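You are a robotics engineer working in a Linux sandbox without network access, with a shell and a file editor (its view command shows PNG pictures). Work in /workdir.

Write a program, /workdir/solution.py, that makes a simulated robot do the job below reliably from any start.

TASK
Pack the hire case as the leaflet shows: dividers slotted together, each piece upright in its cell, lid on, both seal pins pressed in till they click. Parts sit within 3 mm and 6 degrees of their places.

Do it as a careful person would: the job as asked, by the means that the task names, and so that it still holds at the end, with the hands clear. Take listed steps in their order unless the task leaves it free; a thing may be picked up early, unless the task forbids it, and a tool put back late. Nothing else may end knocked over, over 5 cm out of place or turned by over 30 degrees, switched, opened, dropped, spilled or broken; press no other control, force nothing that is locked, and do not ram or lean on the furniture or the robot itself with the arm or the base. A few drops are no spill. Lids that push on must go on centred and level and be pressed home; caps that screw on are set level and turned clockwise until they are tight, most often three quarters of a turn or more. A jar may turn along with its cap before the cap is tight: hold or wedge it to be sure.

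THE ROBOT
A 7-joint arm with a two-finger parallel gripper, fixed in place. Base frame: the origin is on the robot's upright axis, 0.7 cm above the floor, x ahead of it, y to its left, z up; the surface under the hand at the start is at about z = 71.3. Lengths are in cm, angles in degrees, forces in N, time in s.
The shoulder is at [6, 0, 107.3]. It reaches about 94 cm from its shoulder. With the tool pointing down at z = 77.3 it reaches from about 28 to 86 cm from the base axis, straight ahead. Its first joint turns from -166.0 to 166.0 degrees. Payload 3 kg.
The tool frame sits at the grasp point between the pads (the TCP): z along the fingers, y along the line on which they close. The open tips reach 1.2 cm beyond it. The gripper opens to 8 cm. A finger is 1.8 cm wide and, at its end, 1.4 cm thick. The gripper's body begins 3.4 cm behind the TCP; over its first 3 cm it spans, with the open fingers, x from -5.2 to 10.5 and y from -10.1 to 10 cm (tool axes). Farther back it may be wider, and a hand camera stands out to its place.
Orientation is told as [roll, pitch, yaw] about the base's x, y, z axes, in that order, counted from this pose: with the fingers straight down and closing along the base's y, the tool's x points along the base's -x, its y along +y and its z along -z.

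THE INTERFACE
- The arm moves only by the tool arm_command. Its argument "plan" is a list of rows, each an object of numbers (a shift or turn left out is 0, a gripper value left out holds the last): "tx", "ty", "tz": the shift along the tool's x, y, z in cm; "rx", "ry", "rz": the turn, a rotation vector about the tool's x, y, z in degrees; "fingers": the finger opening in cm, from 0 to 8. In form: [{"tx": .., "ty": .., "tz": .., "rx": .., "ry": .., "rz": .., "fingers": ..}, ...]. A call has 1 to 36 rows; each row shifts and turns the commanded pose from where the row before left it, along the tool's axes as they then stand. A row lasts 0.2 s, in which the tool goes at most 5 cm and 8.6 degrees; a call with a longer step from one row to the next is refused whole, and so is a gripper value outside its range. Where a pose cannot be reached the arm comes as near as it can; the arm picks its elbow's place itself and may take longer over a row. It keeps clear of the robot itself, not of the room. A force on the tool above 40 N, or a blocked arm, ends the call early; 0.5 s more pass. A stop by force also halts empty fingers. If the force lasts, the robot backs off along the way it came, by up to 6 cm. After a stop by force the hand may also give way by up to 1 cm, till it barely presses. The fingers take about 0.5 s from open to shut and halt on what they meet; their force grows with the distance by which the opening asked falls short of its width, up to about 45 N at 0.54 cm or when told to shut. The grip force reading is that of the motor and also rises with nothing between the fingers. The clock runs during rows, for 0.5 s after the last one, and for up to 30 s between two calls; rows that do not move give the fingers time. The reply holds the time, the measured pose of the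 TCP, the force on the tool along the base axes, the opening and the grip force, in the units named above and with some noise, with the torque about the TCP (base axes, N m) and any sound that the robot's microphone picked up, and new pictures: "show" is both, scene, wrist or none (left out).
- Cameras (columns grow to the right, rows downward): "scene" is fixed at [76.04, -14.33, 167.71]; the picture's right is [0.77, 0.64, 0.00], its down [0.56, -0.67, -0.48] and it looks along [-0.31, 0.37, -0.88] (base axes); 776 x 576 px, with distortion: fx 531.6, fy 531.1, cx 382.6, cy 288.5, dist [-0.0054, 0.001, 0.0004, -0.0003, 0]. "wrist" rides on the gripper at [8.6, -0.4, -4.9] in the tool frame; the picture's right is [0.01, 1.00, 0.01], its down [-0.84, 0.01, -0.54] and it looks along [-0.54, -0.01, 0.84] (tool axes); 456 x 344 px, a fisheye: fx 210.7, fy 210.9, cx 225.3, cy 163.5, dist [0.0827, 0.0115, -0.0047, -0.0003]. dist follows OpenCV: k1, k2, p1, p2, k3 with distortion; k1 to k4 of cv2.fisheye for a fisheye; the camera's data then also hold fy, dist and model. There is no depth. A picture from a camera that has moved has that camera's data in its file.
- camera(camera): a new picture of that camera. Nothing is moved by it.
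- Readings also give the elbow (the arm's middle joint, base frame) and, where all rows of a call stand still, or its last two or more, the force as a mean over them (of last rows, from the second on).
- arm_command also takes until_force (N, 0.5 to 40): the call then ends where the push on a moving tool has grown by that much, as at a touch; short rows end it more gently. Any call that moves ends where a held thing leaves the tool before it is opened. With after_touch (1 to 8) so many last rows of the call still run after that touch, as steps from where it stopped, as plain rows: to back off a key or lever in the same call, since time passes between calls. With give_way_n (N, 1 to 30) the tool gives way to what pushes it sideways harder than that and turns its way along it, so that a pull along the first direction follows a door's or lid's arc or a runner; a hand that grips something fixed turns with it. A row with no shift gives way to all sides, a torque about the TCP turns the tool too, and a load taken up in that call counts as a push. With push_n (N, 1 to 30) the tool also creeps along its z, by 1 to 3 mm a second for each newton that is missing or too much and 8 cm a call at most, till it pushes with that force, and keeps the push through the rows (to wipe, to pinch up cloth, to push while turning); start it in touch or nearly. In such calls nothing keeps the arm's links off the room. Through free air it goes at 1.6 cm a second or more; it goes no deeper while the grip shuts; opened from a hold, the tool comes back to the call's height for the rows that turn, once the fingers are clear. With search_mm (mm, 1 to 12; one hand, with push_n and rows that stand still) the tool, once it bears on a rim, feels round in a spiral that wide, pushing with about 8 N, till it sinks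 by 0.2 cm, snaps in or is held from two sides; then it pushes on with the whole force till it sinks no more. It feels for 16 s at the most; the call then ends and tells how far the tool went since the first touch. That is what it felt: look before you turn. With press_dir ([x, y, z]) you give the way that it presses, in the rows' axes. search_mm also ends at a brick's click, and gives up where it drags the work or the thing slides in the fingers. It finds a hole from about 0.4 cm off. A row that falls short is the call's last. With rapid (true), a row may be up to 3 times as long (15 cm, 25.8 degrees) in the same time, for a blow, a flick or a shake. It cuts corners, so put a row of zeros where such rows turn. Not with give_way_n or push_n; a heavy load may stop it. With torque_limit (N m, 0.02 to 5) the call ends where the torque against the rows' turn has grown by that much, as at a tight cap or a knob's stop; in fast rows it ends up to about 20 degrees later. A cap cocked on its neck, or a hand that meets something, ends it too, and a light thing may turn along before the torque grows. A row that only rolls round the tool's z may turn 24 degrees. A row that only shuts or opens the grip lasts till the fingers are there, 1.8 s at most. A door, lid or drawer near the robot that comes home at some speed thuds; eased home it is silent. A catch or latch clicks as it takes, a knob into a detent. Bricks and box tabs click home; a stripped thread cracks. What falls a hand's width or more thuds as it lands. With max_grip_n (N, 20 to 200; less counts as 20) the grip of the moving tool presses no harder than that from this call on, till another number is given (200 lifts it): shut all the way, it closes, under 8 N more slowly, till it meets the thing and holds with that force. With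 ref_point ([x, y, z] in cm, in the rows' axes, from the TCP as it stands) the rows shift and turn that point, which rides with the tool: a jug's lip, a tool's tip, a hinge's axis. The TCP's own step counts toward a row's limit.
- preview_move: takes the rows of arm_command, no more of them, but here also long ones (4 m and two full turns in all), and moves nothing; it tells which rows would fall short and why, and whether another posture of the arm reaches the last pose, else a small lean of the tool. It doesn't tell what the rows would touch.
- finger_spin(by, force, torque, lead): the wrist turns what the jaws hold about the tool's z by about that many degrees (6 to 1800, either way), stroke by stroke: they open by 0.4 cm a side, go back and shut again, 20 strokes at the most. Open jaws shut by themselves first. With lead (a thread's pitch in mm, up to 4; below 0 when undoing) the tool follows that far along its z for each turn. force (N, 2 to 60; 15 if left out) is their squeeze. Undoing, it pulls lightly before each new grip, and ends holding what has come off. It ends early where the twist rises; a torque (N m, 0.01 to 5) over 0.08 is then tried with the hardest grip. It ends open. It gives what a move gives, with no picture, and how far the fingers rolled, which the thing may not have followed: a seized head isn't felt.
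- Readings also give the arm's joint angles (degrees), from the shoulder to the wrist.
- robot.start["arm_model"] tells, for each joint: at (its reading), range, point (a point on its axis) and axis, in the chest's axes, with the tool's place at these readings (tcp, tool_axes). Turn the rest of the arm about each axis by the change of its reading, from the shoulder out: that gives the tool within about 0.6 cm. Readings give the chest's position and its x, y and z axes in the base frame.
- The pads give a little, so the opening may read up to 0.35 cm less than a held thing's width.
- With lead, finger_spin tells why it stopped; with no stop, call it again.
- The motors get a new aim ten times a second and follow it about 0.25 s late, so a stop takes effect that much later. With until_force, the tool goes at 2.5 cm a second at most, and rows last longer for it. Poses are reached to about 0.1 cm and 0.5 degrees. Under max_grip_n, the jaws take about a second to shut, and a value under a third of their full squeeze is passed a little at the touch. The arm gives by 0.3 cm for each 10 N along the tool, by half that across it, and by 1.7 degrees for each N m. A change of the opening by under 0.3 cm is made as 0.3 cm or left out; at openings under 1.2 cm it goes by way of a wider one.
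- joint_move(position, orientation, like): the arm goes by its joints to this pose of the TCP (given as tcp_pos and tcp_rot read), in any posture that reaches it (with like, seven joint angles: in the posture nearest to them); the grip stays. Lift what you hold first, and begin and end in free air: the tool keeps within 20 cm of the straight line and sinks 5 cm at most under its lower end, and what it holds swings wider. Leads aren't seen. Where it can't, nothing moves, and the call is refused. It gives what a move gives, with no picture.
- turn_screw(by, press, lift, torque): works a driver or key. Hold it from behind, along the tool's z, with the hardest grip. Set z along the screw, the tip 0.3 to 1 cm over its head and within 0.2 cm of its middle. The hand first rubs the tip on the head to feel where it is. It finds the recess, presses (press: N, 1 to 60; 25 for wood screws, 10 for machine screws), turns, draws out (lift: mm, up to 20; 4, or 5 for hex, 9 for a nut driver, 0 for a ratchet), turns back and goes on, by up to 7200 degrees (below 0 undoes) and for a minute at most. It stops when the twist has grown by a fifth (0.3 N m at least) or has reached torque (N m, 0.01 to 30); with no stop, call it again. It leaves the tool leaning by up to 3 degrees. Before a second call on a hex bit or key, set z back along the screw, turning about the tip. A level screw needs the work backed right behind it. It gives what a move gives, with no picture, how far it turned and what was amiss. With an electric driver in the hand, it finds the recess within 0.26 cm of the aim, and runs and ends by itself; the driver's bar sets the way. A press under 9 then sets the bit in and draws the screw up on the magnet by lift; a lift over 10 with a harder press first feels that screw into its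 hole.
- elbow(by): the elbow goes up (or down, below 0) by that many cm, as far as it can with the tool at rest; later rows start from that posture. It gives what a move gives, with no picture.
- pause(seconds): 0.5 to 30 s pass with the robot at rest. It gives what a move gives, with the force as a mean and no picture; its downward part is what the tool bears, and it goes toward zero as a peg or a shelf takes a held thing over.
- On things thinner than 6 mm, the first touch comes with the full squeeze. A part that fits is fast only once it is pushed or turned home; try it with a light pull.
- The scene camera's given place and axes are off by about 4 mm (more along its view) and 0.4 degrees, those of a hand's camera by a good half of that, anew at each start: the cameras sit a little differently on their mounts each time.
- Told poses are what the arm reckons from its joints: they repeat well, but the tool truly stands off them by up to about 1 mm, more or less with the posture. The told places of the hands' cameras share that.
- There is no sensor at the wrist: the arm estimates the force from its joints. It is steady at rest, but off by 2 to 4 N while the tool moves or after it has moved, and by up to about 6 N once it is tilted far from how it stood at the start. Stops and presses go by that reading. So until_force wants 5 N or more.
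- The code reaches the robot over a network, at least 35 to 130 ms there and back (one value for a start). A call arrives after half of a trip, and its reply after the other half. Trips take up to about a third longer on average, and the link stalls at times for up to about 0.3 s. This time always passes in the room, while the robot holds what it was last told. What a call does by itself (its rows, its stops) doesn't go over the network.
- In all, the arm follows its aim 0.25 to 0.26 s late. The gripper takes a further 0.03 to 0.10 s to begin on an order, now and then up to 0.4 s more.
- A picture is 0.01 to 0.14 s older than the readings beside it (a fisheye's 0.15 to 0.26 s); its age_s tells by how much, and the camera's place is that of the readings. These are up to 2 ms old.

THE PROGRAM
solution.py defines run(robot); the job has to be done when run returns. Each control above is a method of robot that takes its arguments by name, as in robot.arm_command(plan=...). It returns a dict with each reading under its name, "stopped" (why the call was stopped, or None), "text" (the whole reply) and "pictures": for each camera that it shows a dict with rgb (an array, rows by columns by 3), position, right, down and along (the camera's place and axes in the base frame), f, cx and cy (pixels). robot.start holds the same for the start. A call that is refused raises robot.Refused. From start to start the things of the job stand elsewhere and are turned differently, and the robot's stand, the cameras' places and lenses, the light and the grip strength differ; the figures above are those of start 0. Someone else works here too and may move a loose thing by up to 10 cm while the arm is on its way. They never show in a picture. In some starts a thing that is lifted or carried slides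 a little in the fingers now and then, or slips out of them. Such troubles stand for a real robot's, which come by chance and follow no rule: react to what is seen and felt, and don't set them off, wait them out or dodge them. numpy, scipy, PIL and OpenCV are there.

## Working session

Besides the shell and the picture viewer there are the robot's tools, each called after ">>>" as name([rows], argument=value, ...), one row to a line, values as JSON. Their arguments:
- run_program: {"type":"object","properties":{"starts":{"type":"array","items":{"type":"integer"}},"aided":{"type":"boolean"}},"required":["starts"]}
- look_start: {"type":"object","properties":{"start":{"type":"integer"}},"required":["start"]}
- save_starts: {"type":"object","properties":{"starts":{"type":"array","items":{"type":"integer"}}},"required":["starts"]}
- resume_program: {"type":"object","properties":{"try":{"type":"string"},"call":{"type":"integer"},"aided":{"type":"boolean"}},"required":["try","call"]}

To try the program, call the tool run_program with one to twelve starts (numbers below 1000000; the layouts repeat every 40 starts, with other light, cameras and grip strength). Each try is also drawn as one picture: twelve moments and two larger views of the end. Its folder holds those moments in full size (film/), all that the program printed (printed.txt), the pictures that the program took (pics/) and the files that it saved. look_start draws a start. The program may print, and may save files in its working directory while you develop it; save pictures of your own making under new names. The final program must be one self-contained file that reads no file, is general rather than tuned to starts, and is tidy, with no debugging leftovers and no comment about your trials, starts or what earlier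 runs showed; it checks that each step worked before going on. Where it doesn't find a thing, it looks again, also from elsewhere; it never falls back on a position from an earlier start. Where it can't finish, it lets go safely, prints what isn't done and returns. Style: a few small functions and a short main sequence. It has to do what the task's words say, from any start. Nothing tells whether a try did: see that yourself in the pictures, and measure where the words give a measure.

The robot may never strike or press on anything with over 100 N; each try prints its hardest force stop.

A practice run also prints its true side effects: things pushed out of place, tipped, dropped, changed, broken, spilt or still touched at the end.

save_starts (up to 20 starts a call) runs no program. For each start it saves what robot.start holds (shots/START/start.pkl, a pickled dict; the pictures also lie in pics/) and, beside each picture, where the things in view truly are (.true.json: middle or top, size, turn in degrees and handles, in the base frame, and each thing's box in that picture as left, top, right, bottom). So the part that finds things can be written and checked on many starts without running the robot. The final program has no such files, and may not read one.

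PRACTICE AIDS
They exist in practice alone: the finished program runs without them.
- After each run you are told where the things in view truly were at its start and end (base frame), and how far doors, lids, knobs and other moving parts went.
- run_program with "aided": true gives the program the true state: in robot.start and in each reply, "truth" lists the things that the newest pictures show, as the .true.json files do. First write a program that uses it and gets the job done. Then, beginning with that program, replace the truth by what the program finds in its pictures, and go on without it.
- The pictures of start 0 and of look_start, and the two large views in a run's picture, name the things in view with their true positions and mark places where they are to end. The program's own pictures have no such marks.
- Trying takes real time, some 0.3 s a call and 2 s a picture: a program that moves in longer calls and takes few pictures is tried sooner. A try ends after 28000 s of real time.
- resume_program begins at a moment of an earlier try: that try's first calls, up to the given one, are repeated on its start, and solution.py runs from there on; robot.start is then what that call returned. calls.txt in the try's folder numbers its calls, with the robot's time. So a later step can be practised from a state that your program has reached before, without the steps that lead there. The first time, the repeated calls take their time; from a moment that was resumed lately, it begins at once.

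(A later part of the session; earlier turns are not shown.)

>>> run_program(starts=[140,141,142,143,144,145,146,147,148,149,150,151], aided=false)

```text
start 140: the program ran to its end; ended at 1477 s after 606 calls; force stops 0; side effects: none; picture: runs/052_start140/film.png
truly, at the start (base frame, cm): long divider middle [19.5, 50.1, 73.9], turned 132.0 degrees; long divider middle [21.4, 51.8, 73.9], turned 132.0 degrees; short divider middle [13.8, 45.1, 73.9], turned 132.0 degrees; short divider middle [15.7, 46.7, 73.9], turned 132.0 degrees; short divider middle [19.6, 47.1, 73.9], turned 134.0 degrees; shot glass middle [68.0, 34.7, 74.4], turned 17.0 degrees; shot glass middle [42.8, 6.9, 74.7], turned 15.0 degrees; shot glass middle [75.5, 3.3, 74.4], turned 99.0 degrees; shot glass middle [65.9, -5.4, 74.4], turned 35.0 degrees; votive glass middle [37.1, 14.2, 74.6], turned 169.0 degrees; votive glass middle [78.5, 22.8, 74.6], turned -161.0 degrees; votive glass middle [62.7, 11.7, 74.9], turned -172.0 degrees; votive glass middle [60.1, -10.1, 74.3], turned 40.0 degrees; sauce pot middle [82.8, 13.1, 74.6], turned 52.0 degrees; sauce pot middle [53.7, -4.6, 74.5], turned 20.0 degrees; sauce pot middle [42.2, 17.9, 74.8], turned -93.0 degrees
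truly, at the end (base frame, cm): long divider middle [45.9, 33.5, 74.3], turned 132.0 degrees; long divider middle [50.2, 37.5, 74.3], turned 132.0 degrees; short divider middle [44.1, 39.9, 74.3], turned 43.0 degrees; short divider middle [52.0, 31.2, 74.3], turned 43.0 degrees; short divider middle [48.0, 35.5, 74.3], turned 43.0 degrees; shot glass middle [50.3, 41.7, 75.4], turned 29.0 degrees; shot glass middle [41.8, 33.7, 75.4], turned 42.0 degrees; shot glass middle [54.4, 37.3, 75.4], turned 143.0 degrees; shot glass middle [45.8, 29.4, 75.4], turned 73.0 degrees; votive glass middle [50.0, 33.4, 75.3], turned -179.0 degrees; votive glass middle [54.1, 29.1, 75.3], turned -133.0 degrees; votive glass middle [42.0, 42.1, 75.3], turned -147.0 degrees; votive glass middle [46.0, 37.7, 75.3], turned 111.0 degrees; sauce pot middle [49.6, 25.0, 75.2], turned 126.0 degrees; sauce pot middle [37.8, 38.1, 75.2], turned 64.0 degrees; sauce pot middle [58.3, 33.1, 75.2], turned -80.0 degrees
The case is packed and sealed.

start 141: the program ran to its end; ended at 1520 s after 578 calls; force stops 0; side effects: none; picture: runs/052_start141/film.png
truly, at the start (base frame, cm): long divider middle [32.5, 52.1, 75.0], turned 130.0 degrees; long divider middle [34.5, 53.8, 75.0], turned 130.0 degrees; short divider middle [28.3, 46.2, 75.0], turned 130.0 degrees; short divider middle [28.5, 48.7, 75.0], turned 130.0 degrees; short divider middle [30.5, 50.4, 75.0], turned 130.0 degrees; shot glass middle [79.9, 32.8, 76.1], turned -46.0 degrees; shot glass middle [69.7, -4.4, 76.1], turned -164.0 degrees; shot glass middle [58.6, 10.1, 76.1], turned -124.0 degrees; shot glass middle [69.1, 15.9, 76.1], turned 109.0 degrees; votive glass middle [89.0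, 22.1, 76.0], turned -17.0 degrees; votive glass middle [51.4, 21.7, 76.0], turned -32.0 degrees; votive glass middle [79.9, 18.1, 76.0], turned -109.0 degrees; votive glass middle [49.8, 17.3, 76.0], turned -142.0 degrees; sauce pot middle [82.3, 23.9, 75.9], turned -125.0 degrees; sauce pot middle [76.2, 3.9, 75.9], turned -149.0 degrees; sauce pot middle [87.9, 9.2, 75.9], turned 44.0 degrees
truly, at the end (base frame, cm): long divider middle [63.7, 38.2, 75.4], turned 130.0 degrees; long divider middle [59.0, 34.3, 75.4], turned 130.0 degrees; short divider middle [65.2, 31.6, 75.4], turned 40.0 degrees; short divider middle [57.5, 40.9, 75.4], turned 40.0 degrees; short divider middle [61.3, 36.3, 75.4], turned 40.0 degrees; shot glass middle [58.6, 30.0, 76.5], turned -6.0 degrees; shot glass middle [54.8, 34.8, 76.5], turned -65.0 degrees; shot glass middle [67.9, 37.8, 76.5], turned -99.0 degrees; shot glass middle [64.1, 42.5, 76.5], turned 134.0 degrees; votive glass middle [67.2, 29.3, 76.4], turned -53.0 degrees; votive glass middle [59.4, 38.5, 76.4], turned -28.0 degrees; votive glass middle [55.6, 43.2, 76.4], turned -84.0 degrees; votive glass middle [63.3, 34.0, 76.4], turned -117.0 degrees; sauce pot middle [50.9, 39.4, 76.3], turned -99.0 degrees; sauce pot middle [71.9, 33.2, 76.3], turned -109.0 degrees; sauce pot middle [62.6, 25.4, 76.3], turned 84.0 degrees
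The case is packed and sealed.

start 142: the program ran to its end; ended at 2067 s after 715 calls; force stops 0; side effects: none; picture: runs/052_start142/film.png
truly, at the start (base frame, cm): long divider middle [30.4, 50.3, 74.5], turned 132.0 degrees; long divider middle [32.3, 52.1, 74.5], turned 132.0 degrees; short divider middle [24.7, 45.2, 74.5], turned 132.0 degrees; short divider middle [26.6, 46.9, 74.5], turned 132.0 degrees; short divider middle [28.5, 48.6, 74.5], turned -47.0 degrees; shot glass middle [43.0, 22.9, 75.5], turned -49.0 degrees; shot glass middle [53.7, 8.2, 75.2], turned -155.0 degrees; shot glass middle [91.0, 13.2, 75.5], turned 50.0 degrees; shot glass middle [64.9, 8.3, 75.5], turned 101.0 degrees; votive glass middle [66.9, -1.5, 75.4], turned 105.0 degrees; votive glass middle [54.1, 19.7, 75.4], turned -8.0 degrees; votive glass middle [93.3, 20.3, 75.1], turned -91.0 degrees; votive glass middle [74.1, 3.5, 75.4], turned 61.0 degrees; sauce pot middle [77.6, 14.9, 75.3], turned 113.0 degrees; sauce pot middle [84.8, 29.1, 74.8], turned -16.0 degrees; sauce pot middle [82.8, 17.7, 75.3], turned 17.0 degrees
truly, at the end (base frame, cm): long divider middle [57.0, 34.0, 74.9], turned 133.0 degrees; long divider middle [61.3, 38.0, 74.9], turned 133.0 degrees; short divider middle [59.2, 36.0, 74.9], turned 43.0 degrees; short divider middle [55.2, 40.3, 74.9], turned 42.0 degrees; short divider middle [63.1, 31.8, 74.9], turned -137.0 degrees; shot glass middle [61.5, 42.3, 75.9], turned -36.0 degrees; shot glass middle [65.5, 37.9, 75.9], turned -127.0 degrees; shot glass middle [52.8, 34.1, 75.9], turned 136.0 degrees; shot glass middle [56.9, 29.9, 75.9], turned 127.0 degrees; votive glass middle [53.3, 42.5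, 75.8], turned 147.0 degrees; votive glass middle [61.2, 33.8, 75.8], turned 20.0 degrees; votive glass middle [65.1, 29.4, 75.8], turned -7.0 degrees; votive glass middle [57.2, 38.1, 75.8], turned 103.0 degrees; sauce pot middle [91.5, 31.2, 74.1], turned -26.0 degrees; sauce pot middle [48.8, 38.6, 75.7], turned 59.0 degrees; sauce pot middle [69.5, 33.6, 75.7], turned -17.0 degrees
Stopped because the hand has no room. Not done: pieces, lid, seal pins.

start 143: the program ran to its end; ended at 1996 s after 740 calls; force stops 1, the hardest at 40 N; side effects: none; picture: runs/052_start143/film.png
truly, at the start (base frame, cm): long divider middle [29.3, 46.6, 75.1], turned 133.0 degrees; long divider middle [32.5, 48.6, 75.1], turned 134.0 degrees; short divider middle [24.1, 40.8, 75.1], turned 126.0 degrees; short divider middle [25.5, 43.1, 75.1], turned 133.0 degrees; short divider middle [27.4, 44.8, 75.1], turned 133.0 degrees; shot glass middle [40.6, 17.6, 75.8], turned 133.0 degrees; shot glass middle [70.6, -13.4, 75.6], turned -138.0 degrees; shot glass middle [79.6, 2.7, 76.1], turned 143.0 degrees; shot glass middle [63.7, 0.8, 76.1], turned -2.0 degrees; votive glass middle [64.5, 12.4, 76.0], turned -73.0 degrees; votive glass middle [77.5, -7.1, 75.5], turned 21.0 degrees; votive glass middle [92.4, 15.6, 75.8], turned -164.0 degrees; votive glass middle [51.7, 16.1, 76.0], turned 82.0 degrees; sauce pot middle [82.3, 22.8, 75.9], turned 159.0 degrees; sauce pot middle [76.8, 9.7, 75.9], turned -49.0 degrees; sauce pot middle [52.8, 9.5, 75.9], turned 23.0 degrees
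truly, at the end (base frame, cm): long divider middle [55.5, 29.3, 75.4], turned 133.0 degrees; long divider middle [59.8, 33.2, 75.4], turned 133.0 degrees; short divider middle [57.6, 31.2, 75.5], turned 43.0 degrees; short divider middle [53.7, 35.6, 75.5], turned 43.0 degrees; short divider middle [61.6, 26.9, 75.5], turned 43.0 degrees; shot glass middle [55.3, 25.1, 76.5], turned 146.0 degrees; shot glass middle [63.9, 33.1, 76.5], turned -80.0 degrees; shot glass middle [51.3, 29.4, 76.5], turned 170.0 degrees; shot glass middle [59.8, 37.3, 76.5], turned 38.0 degrees; votive glass middle [51.6, 37.8, 76.4], turned -41.0 degrees; votive glass middle [59.6, 29.1, 76.4], turned 66.0 degrees; votive glass middle [63.6, 24.8, 76.4], turned 19.0 degrees; votive glass middle [55.6, 33.5, 76.4], turned 110.0 degrees; sauce pot middle [56.0, 41.7, 76.3], turned -173.0 degrees; sauce pot middle [47.4, 33.8, 76.3], turned -6.0 degrees; sauce pot middle [68.0, 28.8, 76.3], turned 51.0 degrees
The case is packed and sealed.

start 144: the program ran to its end; ended at 1714 s after 673 calls; force stops 0; side effects: none; picture: runs/052_start144/film.png
truly, at the start (base frame, cm): long divider middle [39.1, 39.5, 74.4], turned 98.0 degrees; long divider middle [40.7, 40.7, 74.4], turned 97.0 degrees; short divider middle [29.9, 37.4, 74.4], turned 90.0 degrees; short divider middle [32.7, 39.7, 74.4], turned -83.0 degrees; short divider middle [35.4, 40.0, 74.4], turned 97.0 degrees; shot glass middle [37.4, -10.6, 75.5], turned 29.0 degrees; shot glass middle [41.1, -1.6, 75.5], turned -42.0 degrees; shot glass middle [65.8, 14.2, 75.5], turned -51.0 degrees; shot glass middle [66.6, -28.6, 75.5], turned 175.0 degrees; votive glass middle [37.6, -22.1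, 75.4], turned -69.0 degrees; votive glass middle [68.9, -12.6, 75.4], turned 42.0 degrees; votive glass middle [34.9, -2.9, 75.4], turned 76.0 degrees; votive glass middle [57.8, -20.2, 75.4], turned 50.0 degrees; sauce pot middle [47.9, -13.1, 75.3], turned -58.0 degrees; sauce pot middle [55.9, -32.1, 75.0], turned 32.0 degrees; sauce pot middle [42.1, -29.4, 75.3], turned 62.0 degrees
truly, at the end (base frame, cm): long divider middle [50.7, 10.2, 74.8], turned 97.0 degrees; long divider middle [56.8, 11.0, 74.8], turned 97.0 degrees; short divider middle [53.7, 10.5, 74.8], turned 7.0 degrees; short divider middle [54.6, 4.5, 74.8], turned -172.0 degrees; short divider middle [53.0, 16.6, 74.8], turned 7.0 degrees; shot glass middle [60.2, 8.2, 75.9], turned 52.0 degrees; shot glass middle [59.5, 14.3, 75.9], turned -35.0 degrees; shot glass middle [48.0, 6.6, 75.9], turned -15.0 degrees; shot glass middle [47.2, 12.7, 75.9], turned -150.0 degrees; votive glass middle [54.2, 7.5, 75.8], turned -76.0 degrees; votive glass middle [52.5, 19.6, 75.8], turned 65.0 degrees; votive glass middle [54.9, 1.3, 75.8], turned 144.0 degrees; votive glass middle [53.4, 13.6, 75.8], turned 75.0 degrees; sauce pot middle [58.6, 20.5, 75.7], turned -35.0 degrees; sauce pot middle [48.8, 0.6, 75.7], turned 161.0 degrees; sauce pot middle [46.5, 18.9, 75.7], turned 119.0 degrees
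The case is packed and sealed.

start 145: the program ran to its end; ended at 4816 s after 1116 calls; force stops 0; side effects: none; picture: runs/052_start145/film.png
truly, at the start (base frame, cm): long divider middle [27.9, 50.0, 74.7], turned 129.0 degrees; long divider middle [30.0, 51.7, 74.7], turned 129.0 degrees; short divider middle [20.9, 43.9, 74.7], turned 125.0 degrees; short divider middle [23.8, 46.7, 74.7], turned 129.0 degrees; short divider middle [25.9, 48.4, 74.7], turned 129.0 degrees; shot glass middle [62.3, 9.2, 75.7], turned -14.0 degrees; shot glass middle [64.5, -7.5, 75.7], turned -69.0 degrees; shot glass middle [49.9, 14.8, 75.7], turned 155.0 degrees; shot glass middle [41.6, 20.4, 75.7], turned -24.0 degrees; votive glass middle [80.7, -1.3, 75.4], turned -59.0 degrees; votive glass middle [72.3, 13.4, 75.6], turned 104.0 degrees; votive glass middle [79.4, 28.0, 75.4], turned -1.0 degrees; votive glass middle [87.5, 6.8, 75.6], turned 149.0 degrees; sauce pot middle [76.9, 4.7, 75.5], turned 46.0 degrees; sauce pot middle [73.9, -7.4, 75.2], turned -21.0 degrees; sauce pot middle [56.6, 3.6, 75.5], turned 169.0 degrees
truly, at the end (base frame, cm): long divider middle [53.2, 31.3, 75.0], turned 130.0 degrees; long divider middle [57.9, 35.2, 75.0], turned 130.0 degrees; short divider middle [55.6, 33.2, 75.0], turned 40.0 degrees; short divider middle [51.7, 37.9, 75.0], turned 40.0 degrees; short divider middle [59.4, 28.6, 75.0], turned 40.0 degrees; shot glass middle [61.6, 9.1, 75.7], turned -13.0 degrees; shot glass middle [64.1, -7.6, 75.7], turned -68.0 degrees; shot glass middle [49.1, 14.5, 75.7], turned 156.0 degrees; shot glass middle [40.7, 20.0, 75.7], turned -23.0 degrees; votive glass middle [53.7, 35.5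, 76.0], turned 58.0 degrees; votive glass middle [49.7, 40.1, 76.0], turned 129.0 degrees; votive glass middle [80.1, 28.8, 75.7], turned -10.0 degrees; votive glass middle [57.6, 30.9, 76.0], turned 174.0 degrees; sauce pot middle [76.2, 4.9, 75.5], turned 47.0 degrees; sauce pot middle [73.7, -7.3, 75.2], turned -19.0 degrees; sauce pot middle [56.0, 3.5, 75.5], turned 170.0 degrees
Stopped because no votive glass is to be seen. Not done: pieces, lid, seal pins.

start 146: the program ran to its end; ended at 1231 s after 504 calls; force stops 0; side effects: none; picture: runs/052_start146/film.png
truly, at the start (base frame, cm): long divider middle [17.3, 41.5, 75.6], turned -43.0 degrees; long divider middle [19.2, 43.5, 75.6], turned 137.0 degrees; short divider middle [11.8, 35.6, 75.6], turned 137.0 degrees; short divider middle [13.6, 37.6, 75.6], turned 142.0 degrees; short divider middle [15.5, 39.6, 75.6], turned 137.0 degrees; shot glass middle [44.7, 3.0, 76.7], turned 123.0 degrees; shot glass middle [59.0, -0.1, 76.7], turned -126.0 degrees; shot glass middle [48.0, -3.3, 76.4], turned 137.0 degrees; shot glass middle [68.9, -4.7, 76.7], turned -82.0 degrees; votive glass middle [28.0, 18.4, 76.6], turned -110.0 degrees; votive glass middle [65.3, 14.9, 76.6], turned 99.0 degrees; votive glass middle [64.4, -13.2, 76.6], turned -30.0 degrees; votive glass middle [70.2, 28.5, 76.3], turned 105.0 degrees; sauce pot middle [76.1, 19.9, 76.5], turned -60.0 degrees; sauce pot middle [42.8, 14.3, 76.5], turned -170.0 degrees; sauce pot middle [62.7, 7.6, 76.5], turned -116.0 degrees
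truly, at the end (base frame, cm): long divider middle [46.5, 26.5, 76.0], turned -43.0 degrees; long divider middle [50.7, 31.0, 76.0], turned 137.0 degrees; short divider middle [44.1, 33.0, 76.0], turned 47.0 degrees; short divider middle [53.1, 24.6, 76.0], turned 46.0 degrees; short divider middle [48.7, 28.7, 76.0], turned 46.0 degrees; shot glass middle [42.1, 26.4, 77.1], turned 140.0 degrees; shot glass middle [50.6, 35.3, 77.1], turned -79.0 degrees; shot glass middle [46.6, 22.1, 77.1], turned -176.0 degrees; shot glass middle [55.1, 31.1, 77.1], turned -36.0 degrees; votive glass middle [55.3, 22.3, 77.0], turned -79.0 degrees; votive glass middle [50.9, 26.5, 77.0], turned 130.0 degrees; votive glass middle [41.9, 35.0, 77.0], turned 32.0 degrees; votive glass middle [46.4, 30.9, 77.0], turned 121.0 degrees; sauce pot middle [37.6, 30.7, 76.9], turned -43.0 degrees; sauce pot middle [46.0, 39.6, 76.9], turned -139.0 degrees; sauce pot middle [59.6, 26.9, 76.9], turned -84.0 degrees
The case is packed and sealed.

start 147: the program ran to its end; ended at 1288 s after 531 calls; force stops 0; side effects: none; picture: runs/052_start147/film.png
truly, at the start (base frame, cm): long divider middle [16.1, 44.4, 75.0], turned 140.0 degrees; long divider middle [17.0, 45.9, 75.0], turned 140.0 degrees; short divider middle [10.5, 38.1, 75.0], turned 140.0 degrees; short divider middle [12.1, 40.0, 75.0], turned 140.0 degrees; short divider middle [13.7, 42.0, 75.0], turned -39.0 degrees; shot glass middle [59.1, 18.5, 76.0], turned -25.0 degrees; shot glass middle [64.3, -6.7, 75.8], turned 62.0 degrees; shot glass middle [71.2, -1.8, 75.4], turned 40.0 degrees; shot glass middle [51.8, 47.2, 75.4], turned 15.0 degrees; votive glass middle [56.4,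 10.2, 75.9], turned -46.0 degrees; votive glass middle [37.9, 15.7, 75.9], turned -99.0 degrees; votive glass middle [75.8, 10.9, 75.9], turned -110.0 degrees; votive glass middle [47.9, 10.2, 75.9], turned 115.0 degrees; sauce pot middle [75.9, 26.9, 75.6], turned -24.0 degrees; sauce pot middle [71.2, 14.1, 75.8], turned 165.0 degrees; sauce pot middle [80.4, 19.3, 75.8], turned -43.0 degrees
truly, at the end (base frame, cm): long divider middle [47.4, 36.2, 75.3], turned 140.0 degrees; long divider middle [43.7, 31.6, 75.3], turned 140.0 degrees; short divider middle [41.1, 37.6, 75.3], turned 51.0 degrees; short divider middle [50.1, 30.2, 75.3], turned 51.0 degrees; short divider middle [45.6, 33.9, 75.3], turned -130.0 degrees; shot glass middle [47.1, 40.2, 76.4], turned 11.0 degrees; shot glass middle [39.6, 31.1, 76.4], turned 143.0 degrees; shot glass middle [44.1, 27.5, 76.4], turned 136.0 degrees; shot glass middle [51.6, 36.6, 76.4], turned 35.0 degrees; votive glass middle [43.4, 35.8, 76.3], turned -10.0 degrees; votive glass middle [47.9, 32.0, 76.3], turned -79.0 degrees; votive glass middle [52.4, 28.2, 76.3], turned -17.0 degrees; votive glass middle [38.8, 39.6, 76.3], turned 151.0 degrees; sauce pot middle [48.6, 23.7, 76.2], turned 12.0 degrees; sauce pot middle [56.1, 32.8, 76.2], turned -160.0 degrees; sauce pot middle [42.5, 43.9, 76.2], turned -7.0 degrees
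The case is packed and sealed.

start 148: the program ran to its end; ended at 1271 s after 527 calls; force stops 0; side effects: none; picture: runs/052_start148/film.png
truly, at the start (base frame, cm): long divider middle [12.5, 52.1, 75.1], turned 136.0 degrees; long divider middle [14.3, 54.0, 75.1], turned 136.0 degrees; short divider middle [7.0, 46.5, 75.1], turned 136.0 degrees; short divider middle [8.8, 48.4, 75.1], turned 136.0 degrees; short divider middle [11.8, 49.2, 75.1], turned 135.0 degrees; shot glass middle [44.2, 15.0, 76.2], turned 131.0 degrees; shot glass middle [59.7, 13.0, 76.2], turned -74.0 degrees; shot glass middle [68.1, 28.0, 76.2], turned 118.0 degrees; shot glass middle [36.7, 23.7, 76.2], turned 142.0 degrees; votive glass middle [60.9, 19.6, 76.1], turned 124.0 degrees; votive glass middle [71.4, 21.0, 76.1], turned -177.0 degrees; votive glass middle [47.4, 2.5, 75.8], turned -48.0 degrees; votive glass middle [80.0, 17.3, 75.5], turned -104.0 degrees; sauce pot middle [62.6, 4.4, 76.0], turned 21.0 degrees; sauce pot middle [52.3, 10.2, 76.0], turned -55.0 degrees; sauce pot middle [69.9, 7.8, 75.7], turned 42.0 degrees
truly, at the end (base frame, cm): long divider middle [44.3, 41.4, 75.5], turned 136.0 degrees; long divider middle [40.2, 37.1, 75.5], turned 136.0 degrees; short divider middle [38.0, 43.4, 75.5], turned 46.0 degrees; short divider middle [46.5, 35.1, 75.5], turned 46.0 degrees; short divider middle [42.3, 39.2, 75.5], turned 46.0 degrees; shot glass middle [36.0, 37.0, 76.5], turned 159.0 degrees; shot glass middle [44.3, 45.5, 76.5], turned -43.0 degrees; shot glass middle [48.5, 41.4, 76.5], turned 134.0 degrees; shot glass middle [40.2, 32.9, 76.5], turned 143.0 degrees; votive glass middle [48.7, 32.9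, 76.5], turned 114.0 degrees; votive glass middle [35.8, 45.4, 76.5], turned -146.0 degrees; votive glass middle [40.0, 41.4, 76.5], turned -2.0 degrees; votive glass middle [44.5, 37.1, 76.5], turned -59.0 degrees; sauce pot middle [31.7, 41.3, 76.4], turned 68.0 degrees; sauce pot middle [40.1, 49.7, 76.4], turned -22.0 degrees; sauce pot middle [44.5, 28.6, 76.4], turned 126.0 degrees
The case is packed and sealed.

start 149: the program ran to its end; ended at 1804 s after 653 calls; force stops 0; side effects: none; picture: runs/052_start149/film.png
truly, at the start (base frame, cm): long divider middle [25.7, 48.7, 74.3], turned 131.0 degrees; long divider middle [27.7, 50.5, 74.3], turned 131.0 degrees; short divider middle [19.7, 41.8, 74.3], turned 127.0 degrees; short divider middle [21.8, 45.3, 74.3], turned 131.0 degrees; short divider middle [21.6, 48.5, 74.3], turned 132.0 degrees; shot glass middle [73.4, 17.5, 75.4], turned 145.0 degrees; shot glass middle [74.9, -4.5, 75.1], turned -33.0 degrees; shot glass middle [43.8, 11.7, 75.2], turned 18.0 degrees; shot glass middle [82.8, 23.1, 75.1], turned 63.0 degrees; votive glass middle [55.2, 1.3, 75.3], turned 129.0 degrees; votive glass middle [72.6, 33.9, 75.0], turned 32.0 degrees; votive glass middle [68.1, -10.7, 74.7], turned -44.0 degrees; votive glass middle [53.1, 10.5, 75.3], turned 72.0 degrees; sauce pot middle [59.7, -7.3, 74.9], turned 166.0 degrees; sauce pot middle [73.4, 1.3, 75.2], turned 65.0 degrees; sauce pot middle [83.1, 3.7, 75.0], turned -115.0 degrees
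truly, at the end (base frame, cm): long divider middle [56.7, 35.3, 74.7], turned 131.0 degrees; long divider middle [52.2, 31.4, 74.7], turned 131.0 degrees; short divider middle [54.4, 33.4, 74.7], turned 41.0 degrees; short divider middle [50.5, 37.9, 74.7], turned 41.0 degrees; short divider middle [58.4, 28.9, 74.7], turned 41.0 degrees; shot glass middle [56.9, 39.7, 75.7], turned 171.0 degrees; shot glass middle [51.8, 27.0, 75.7], turned 80.0 degrees; shot glass middle [60.8, 35.0, 75.7], turned 45.0 degrees; shot glass middle [47.9, 31.6, 75.7], turned 108.0 degrees; votive glass middle [48.4, 40.2, 75.6], turned 169.0 degrees; votive glass middle [60.3, 26.7, 75.6], turned 44.0 degrees; votive glass middle [56.4, 31.1, 75.6], turned -91.0 degrees; votive glass middle [52.4, 35.7, 75.6], turned 99.0 degrees; sauce pot middle [64.9, 30.5, 75.6], turned -137.0 degrees; sauce pot middle [52.9, 44.2, 75.6], turned 110.0 degrees; sauce pot middle [55.8, 22.6, 75.6], turned -11.0 degrees
The case is packed and sealed.

start 150: the program ran to its end; ended at 1390 s after 564 calls; force stops 0; side effects: none; picture: runs/052_start150/film.png
truly, at the start (base frame, cm): long divider middle [21.8, 56.2, 73.7], turned 131.0 degrees; long divider middle [23.8, 57.9, 73.7], turned 131.0 degrees; short divider middle [15.9, 51.1, 73.7], turned 131.0 degrees; short divider middle [17.9, 52.8, 73.7], turned 131.0 degrees; short divider middle [19.9, 54.5, 73.7], turned 131.0 degrees; shot glass middle [71.7, 33.1, 74.7], turned 140.0 degrees; shot glass middle [85.5, 16.5, 74.5], turned -98.0 degrees; shot glass middle [59.3, 5.5, 74.7], turned -133.0 degrees; shot glass middle [48.2, 17.6, 74.7], turned 20.0 degrees; votive glass middle [53.7, 2.1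, 74.4], turned 9.0 degrees; votive glass middle [82.5, 25.8, 74.4], turned -28.0 degrees; votive glass middle [75.4, 14.0, 74.6], turned -155.0 degrees; votive glass middle [69.4, 20.0, 74.6], turned 157.0 degrees; sauce pot middle [65.6, 25.4, 74.5], turned 115.0 degrees; sauce pot middle [68.8, 9.8, 74.5], turned 153.0 degrees; sauce pot middle [58.0, 17.5, 74.5], turned 161.0 degrees
truly, at the end (base frame, cm): long divider middle [53.1, 42.8, 74.1], turned 131.0 degrees; long divider middle [48.6, 38.9, 74.1], turned 131.0 degrees; short divider middle [50.9, 40.8, 74.1], turned 41.0 degrees; short divider middle [46.9, 45.4, 74.1], turned 41.0 degrees; short divider middle [54.8, 36.3, 74.1], turned 41.0 degrees; shot glass middle [53.5, 47.0, 75.1], turned 152.0 degrees; shot glass middle [48.2, 34.6, 75.1], turned -11.0 degrees; shot glass middle [57.4, 42.4, 75.1], turned -92.0 degrees; shot glass middle [44.4, 39.0, 75.1], turned 31.0 degrees; votive glass middle [44.9, 47.7, 75.0], turned 51.0 degrees; votive glass middle [56.9, 33.9, 75.0], turned -92.0 degrees; votive glass middle [49.0, 43.1, 75.0], turned -144.0 degrees; votive glass middle [52.8, 38.6, 75.0], turned 154.0 degrees; sauce pot middle [40.4, 43.6, 74.9], turned 126.0 degrees; sauce pot middle [61.4, 38.0, 74.9], turned 179.0 degrees; sauce pot middle [49.4, 51.5, 74.9], turned -173.0 degrees
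The case is packed and sealed.

start 151: the program ran to its end; ended at 1308 s after 534 calls; force stops 0; side effects: none; picture: runs/052_start151/film.png
truly, at the start (base frame, cm): long divider middle [10.0, 60.1, 74.5], turned 138.0 degrees; long divider middle [11.8, 62.1, 74.5], turned 138.0 degrees; short divider middle [4.6, 54.1, 74.5], turned -42.0 degrees; short divider middle [5.3, 57.3, 74.5], turned 132.0 degrees; short divider middle [8.2, 58.1, 74.5], turned 138.0 degrees; shot glass middle [35.0, 31.6, 75.6], turned 158.0 degrees; shot glass middle [55.9, 31.6, 75.6], turned 107.0 degrees; shot glass middle [61.5, 8.5, 75.6], turned -24.0 degrees; shot glass middle [73.1, 27.6, 75.6], turned -110.0 degrees; votive glass middle [57.2, 50.9, 75.5], turned -113.0 degrees; votive glass middle [77.7, 31.4, 75.5], turned -174.0 degrees; votive glass middle [54.1, 13.9, 75.5], turned 141.0 degrees; votive glass middle [69.0, 38.7, 75.5], turned 28.0 degrees; sauce pot middle [39.6, 26.1, 75.4], turned 41.0 degrees; sauce pot middle [63.0, 29.7, 75.4], turned 85.0 degrees; sauce pot middle [55.8, 20.6, 75.4], turned -108.0 degrees
truly, at the end (base frame, cm): long divider middle [43.6, 50.2, 74.9], turned 138.0 degrees; long divider middle [39.4, 45.5, 74.9], turned 138.0 degrees; short divider middle [41.5, 47.9, 74.9], turned -132.0 degrees; short divider middle [46.1, 43.8, 74.9], turned 48.0 degrees; short divider middle [36.9, 52.0, 74.9], turned 48.0 degrees; shot glass middle [43.4, 54.7, 76.0], turned 161.0 degrees; shot glass middle [39.6, 41.1, 76.0], turned 80.0 degrees; shot glass middle [48.0, 50.4, 76.0], turned 10.0 degrees; shot glass middle [35.0, 45.3, 76.0], turned -73.0 degrees; votive glass middle [48.4, 41.7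, 75.9], turned -80.0 degrees; votive glass middle [39.1, 50.0, 75.9], turned -156.0 degrees; votive glass middle [43.8, 45.9, 75.9], turned 161.0 degrees; votive glass middle [34.6, 54.0, 75.9], turned 46.0 degrees; sauce pot middle [30.4, 49.4, 75.8], turned 44.0 degrees; sauce pot middle [38.7, 58.7, 75.8], turned 104.0 degrees; sauce pot middle [44.3, 36.9, 75.8], turned -94.0 degrees
The case is packed and sealed.
```

```bash
cd /workdir && ls runs/052_start142 runs/052_start145 && ls runs/052_start142/pics | wc -l && tail -60 runs/052_start142/calls.txt | cut -c1-220
```

```text
runs/052_start142:
calls.txt
film
film.png
pics
printed.txt
solution.py

runs/052_start145:
calls.txt
film
film.png
pics
printed.txt
solution.py
694
656 1835.9 s arm_command
657 1838.5 s arm_command
658 1840.8 s arm_command
659 1843.2 s arm_command
660 1845.8 s arm_command
661 1863.7 s arm_command
662 1866.9 s arm_command
663 1869.2 s arm_command
664 1872.9 s arm_command
665 1876.0 s arm_command
666 1880.2 s arm_command
667 1882.8 s arm_command
668 1888.4 s arm_command
669 1894.5 s arm_command
670 1897.3 s arm_command
671 1903.1 s arm_command
672 1904.2 s arm_command
673 1906.2 s arm_command
674 1910.3 s arm_command
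675 1912.9 s arm_command
676 1915.5 s arm_command
677 1918.1 s arm_command
678 1920.4 s arm_command
679 1922.8 s arm_command
680 1925.4 s arm_command
681 1943.2 s arm_command
682 1946.4 s arm_command
683 1948.8 s arm_command
684 1952.4 s arm_command
685 1955.6 s arm_command
686 1959.7 s arm_command
687 1962.3 s arm_command
688 1967.9 s arm_command
689 1974.0 s arm_command
690 1976.8 s arm_command
691 1982.5 s arm_command
692 1983.8 s arm_command
693 1985.7 s arm_command
694 1989.8 s arm_command
695 1992.4 s arm_command
696 1995.0 s arm_command
697 1997.6 s arm_command
698 2000.0 s arm_command
699 2002.4 s arm_command
700 2004.9 s arm_command
701 2022.6 s arm_command
702 2025.7 s arm_command
703 2028.1 s arm_command
704 2031.5 s arm_command
705 2034.5 s arm_command
706 2038.7 s arm_command
707 2041.2 s arm_command
708 2046.8 s arm_command
709 2052.9 s arm_command
710 2055.7 s arm_command
711 2061.4 s arm_command
712 2062.6 s arm_command
713 2064.6 s arm_command
714 2065.5 s arm_command
715 2067.1 s arm_command
```

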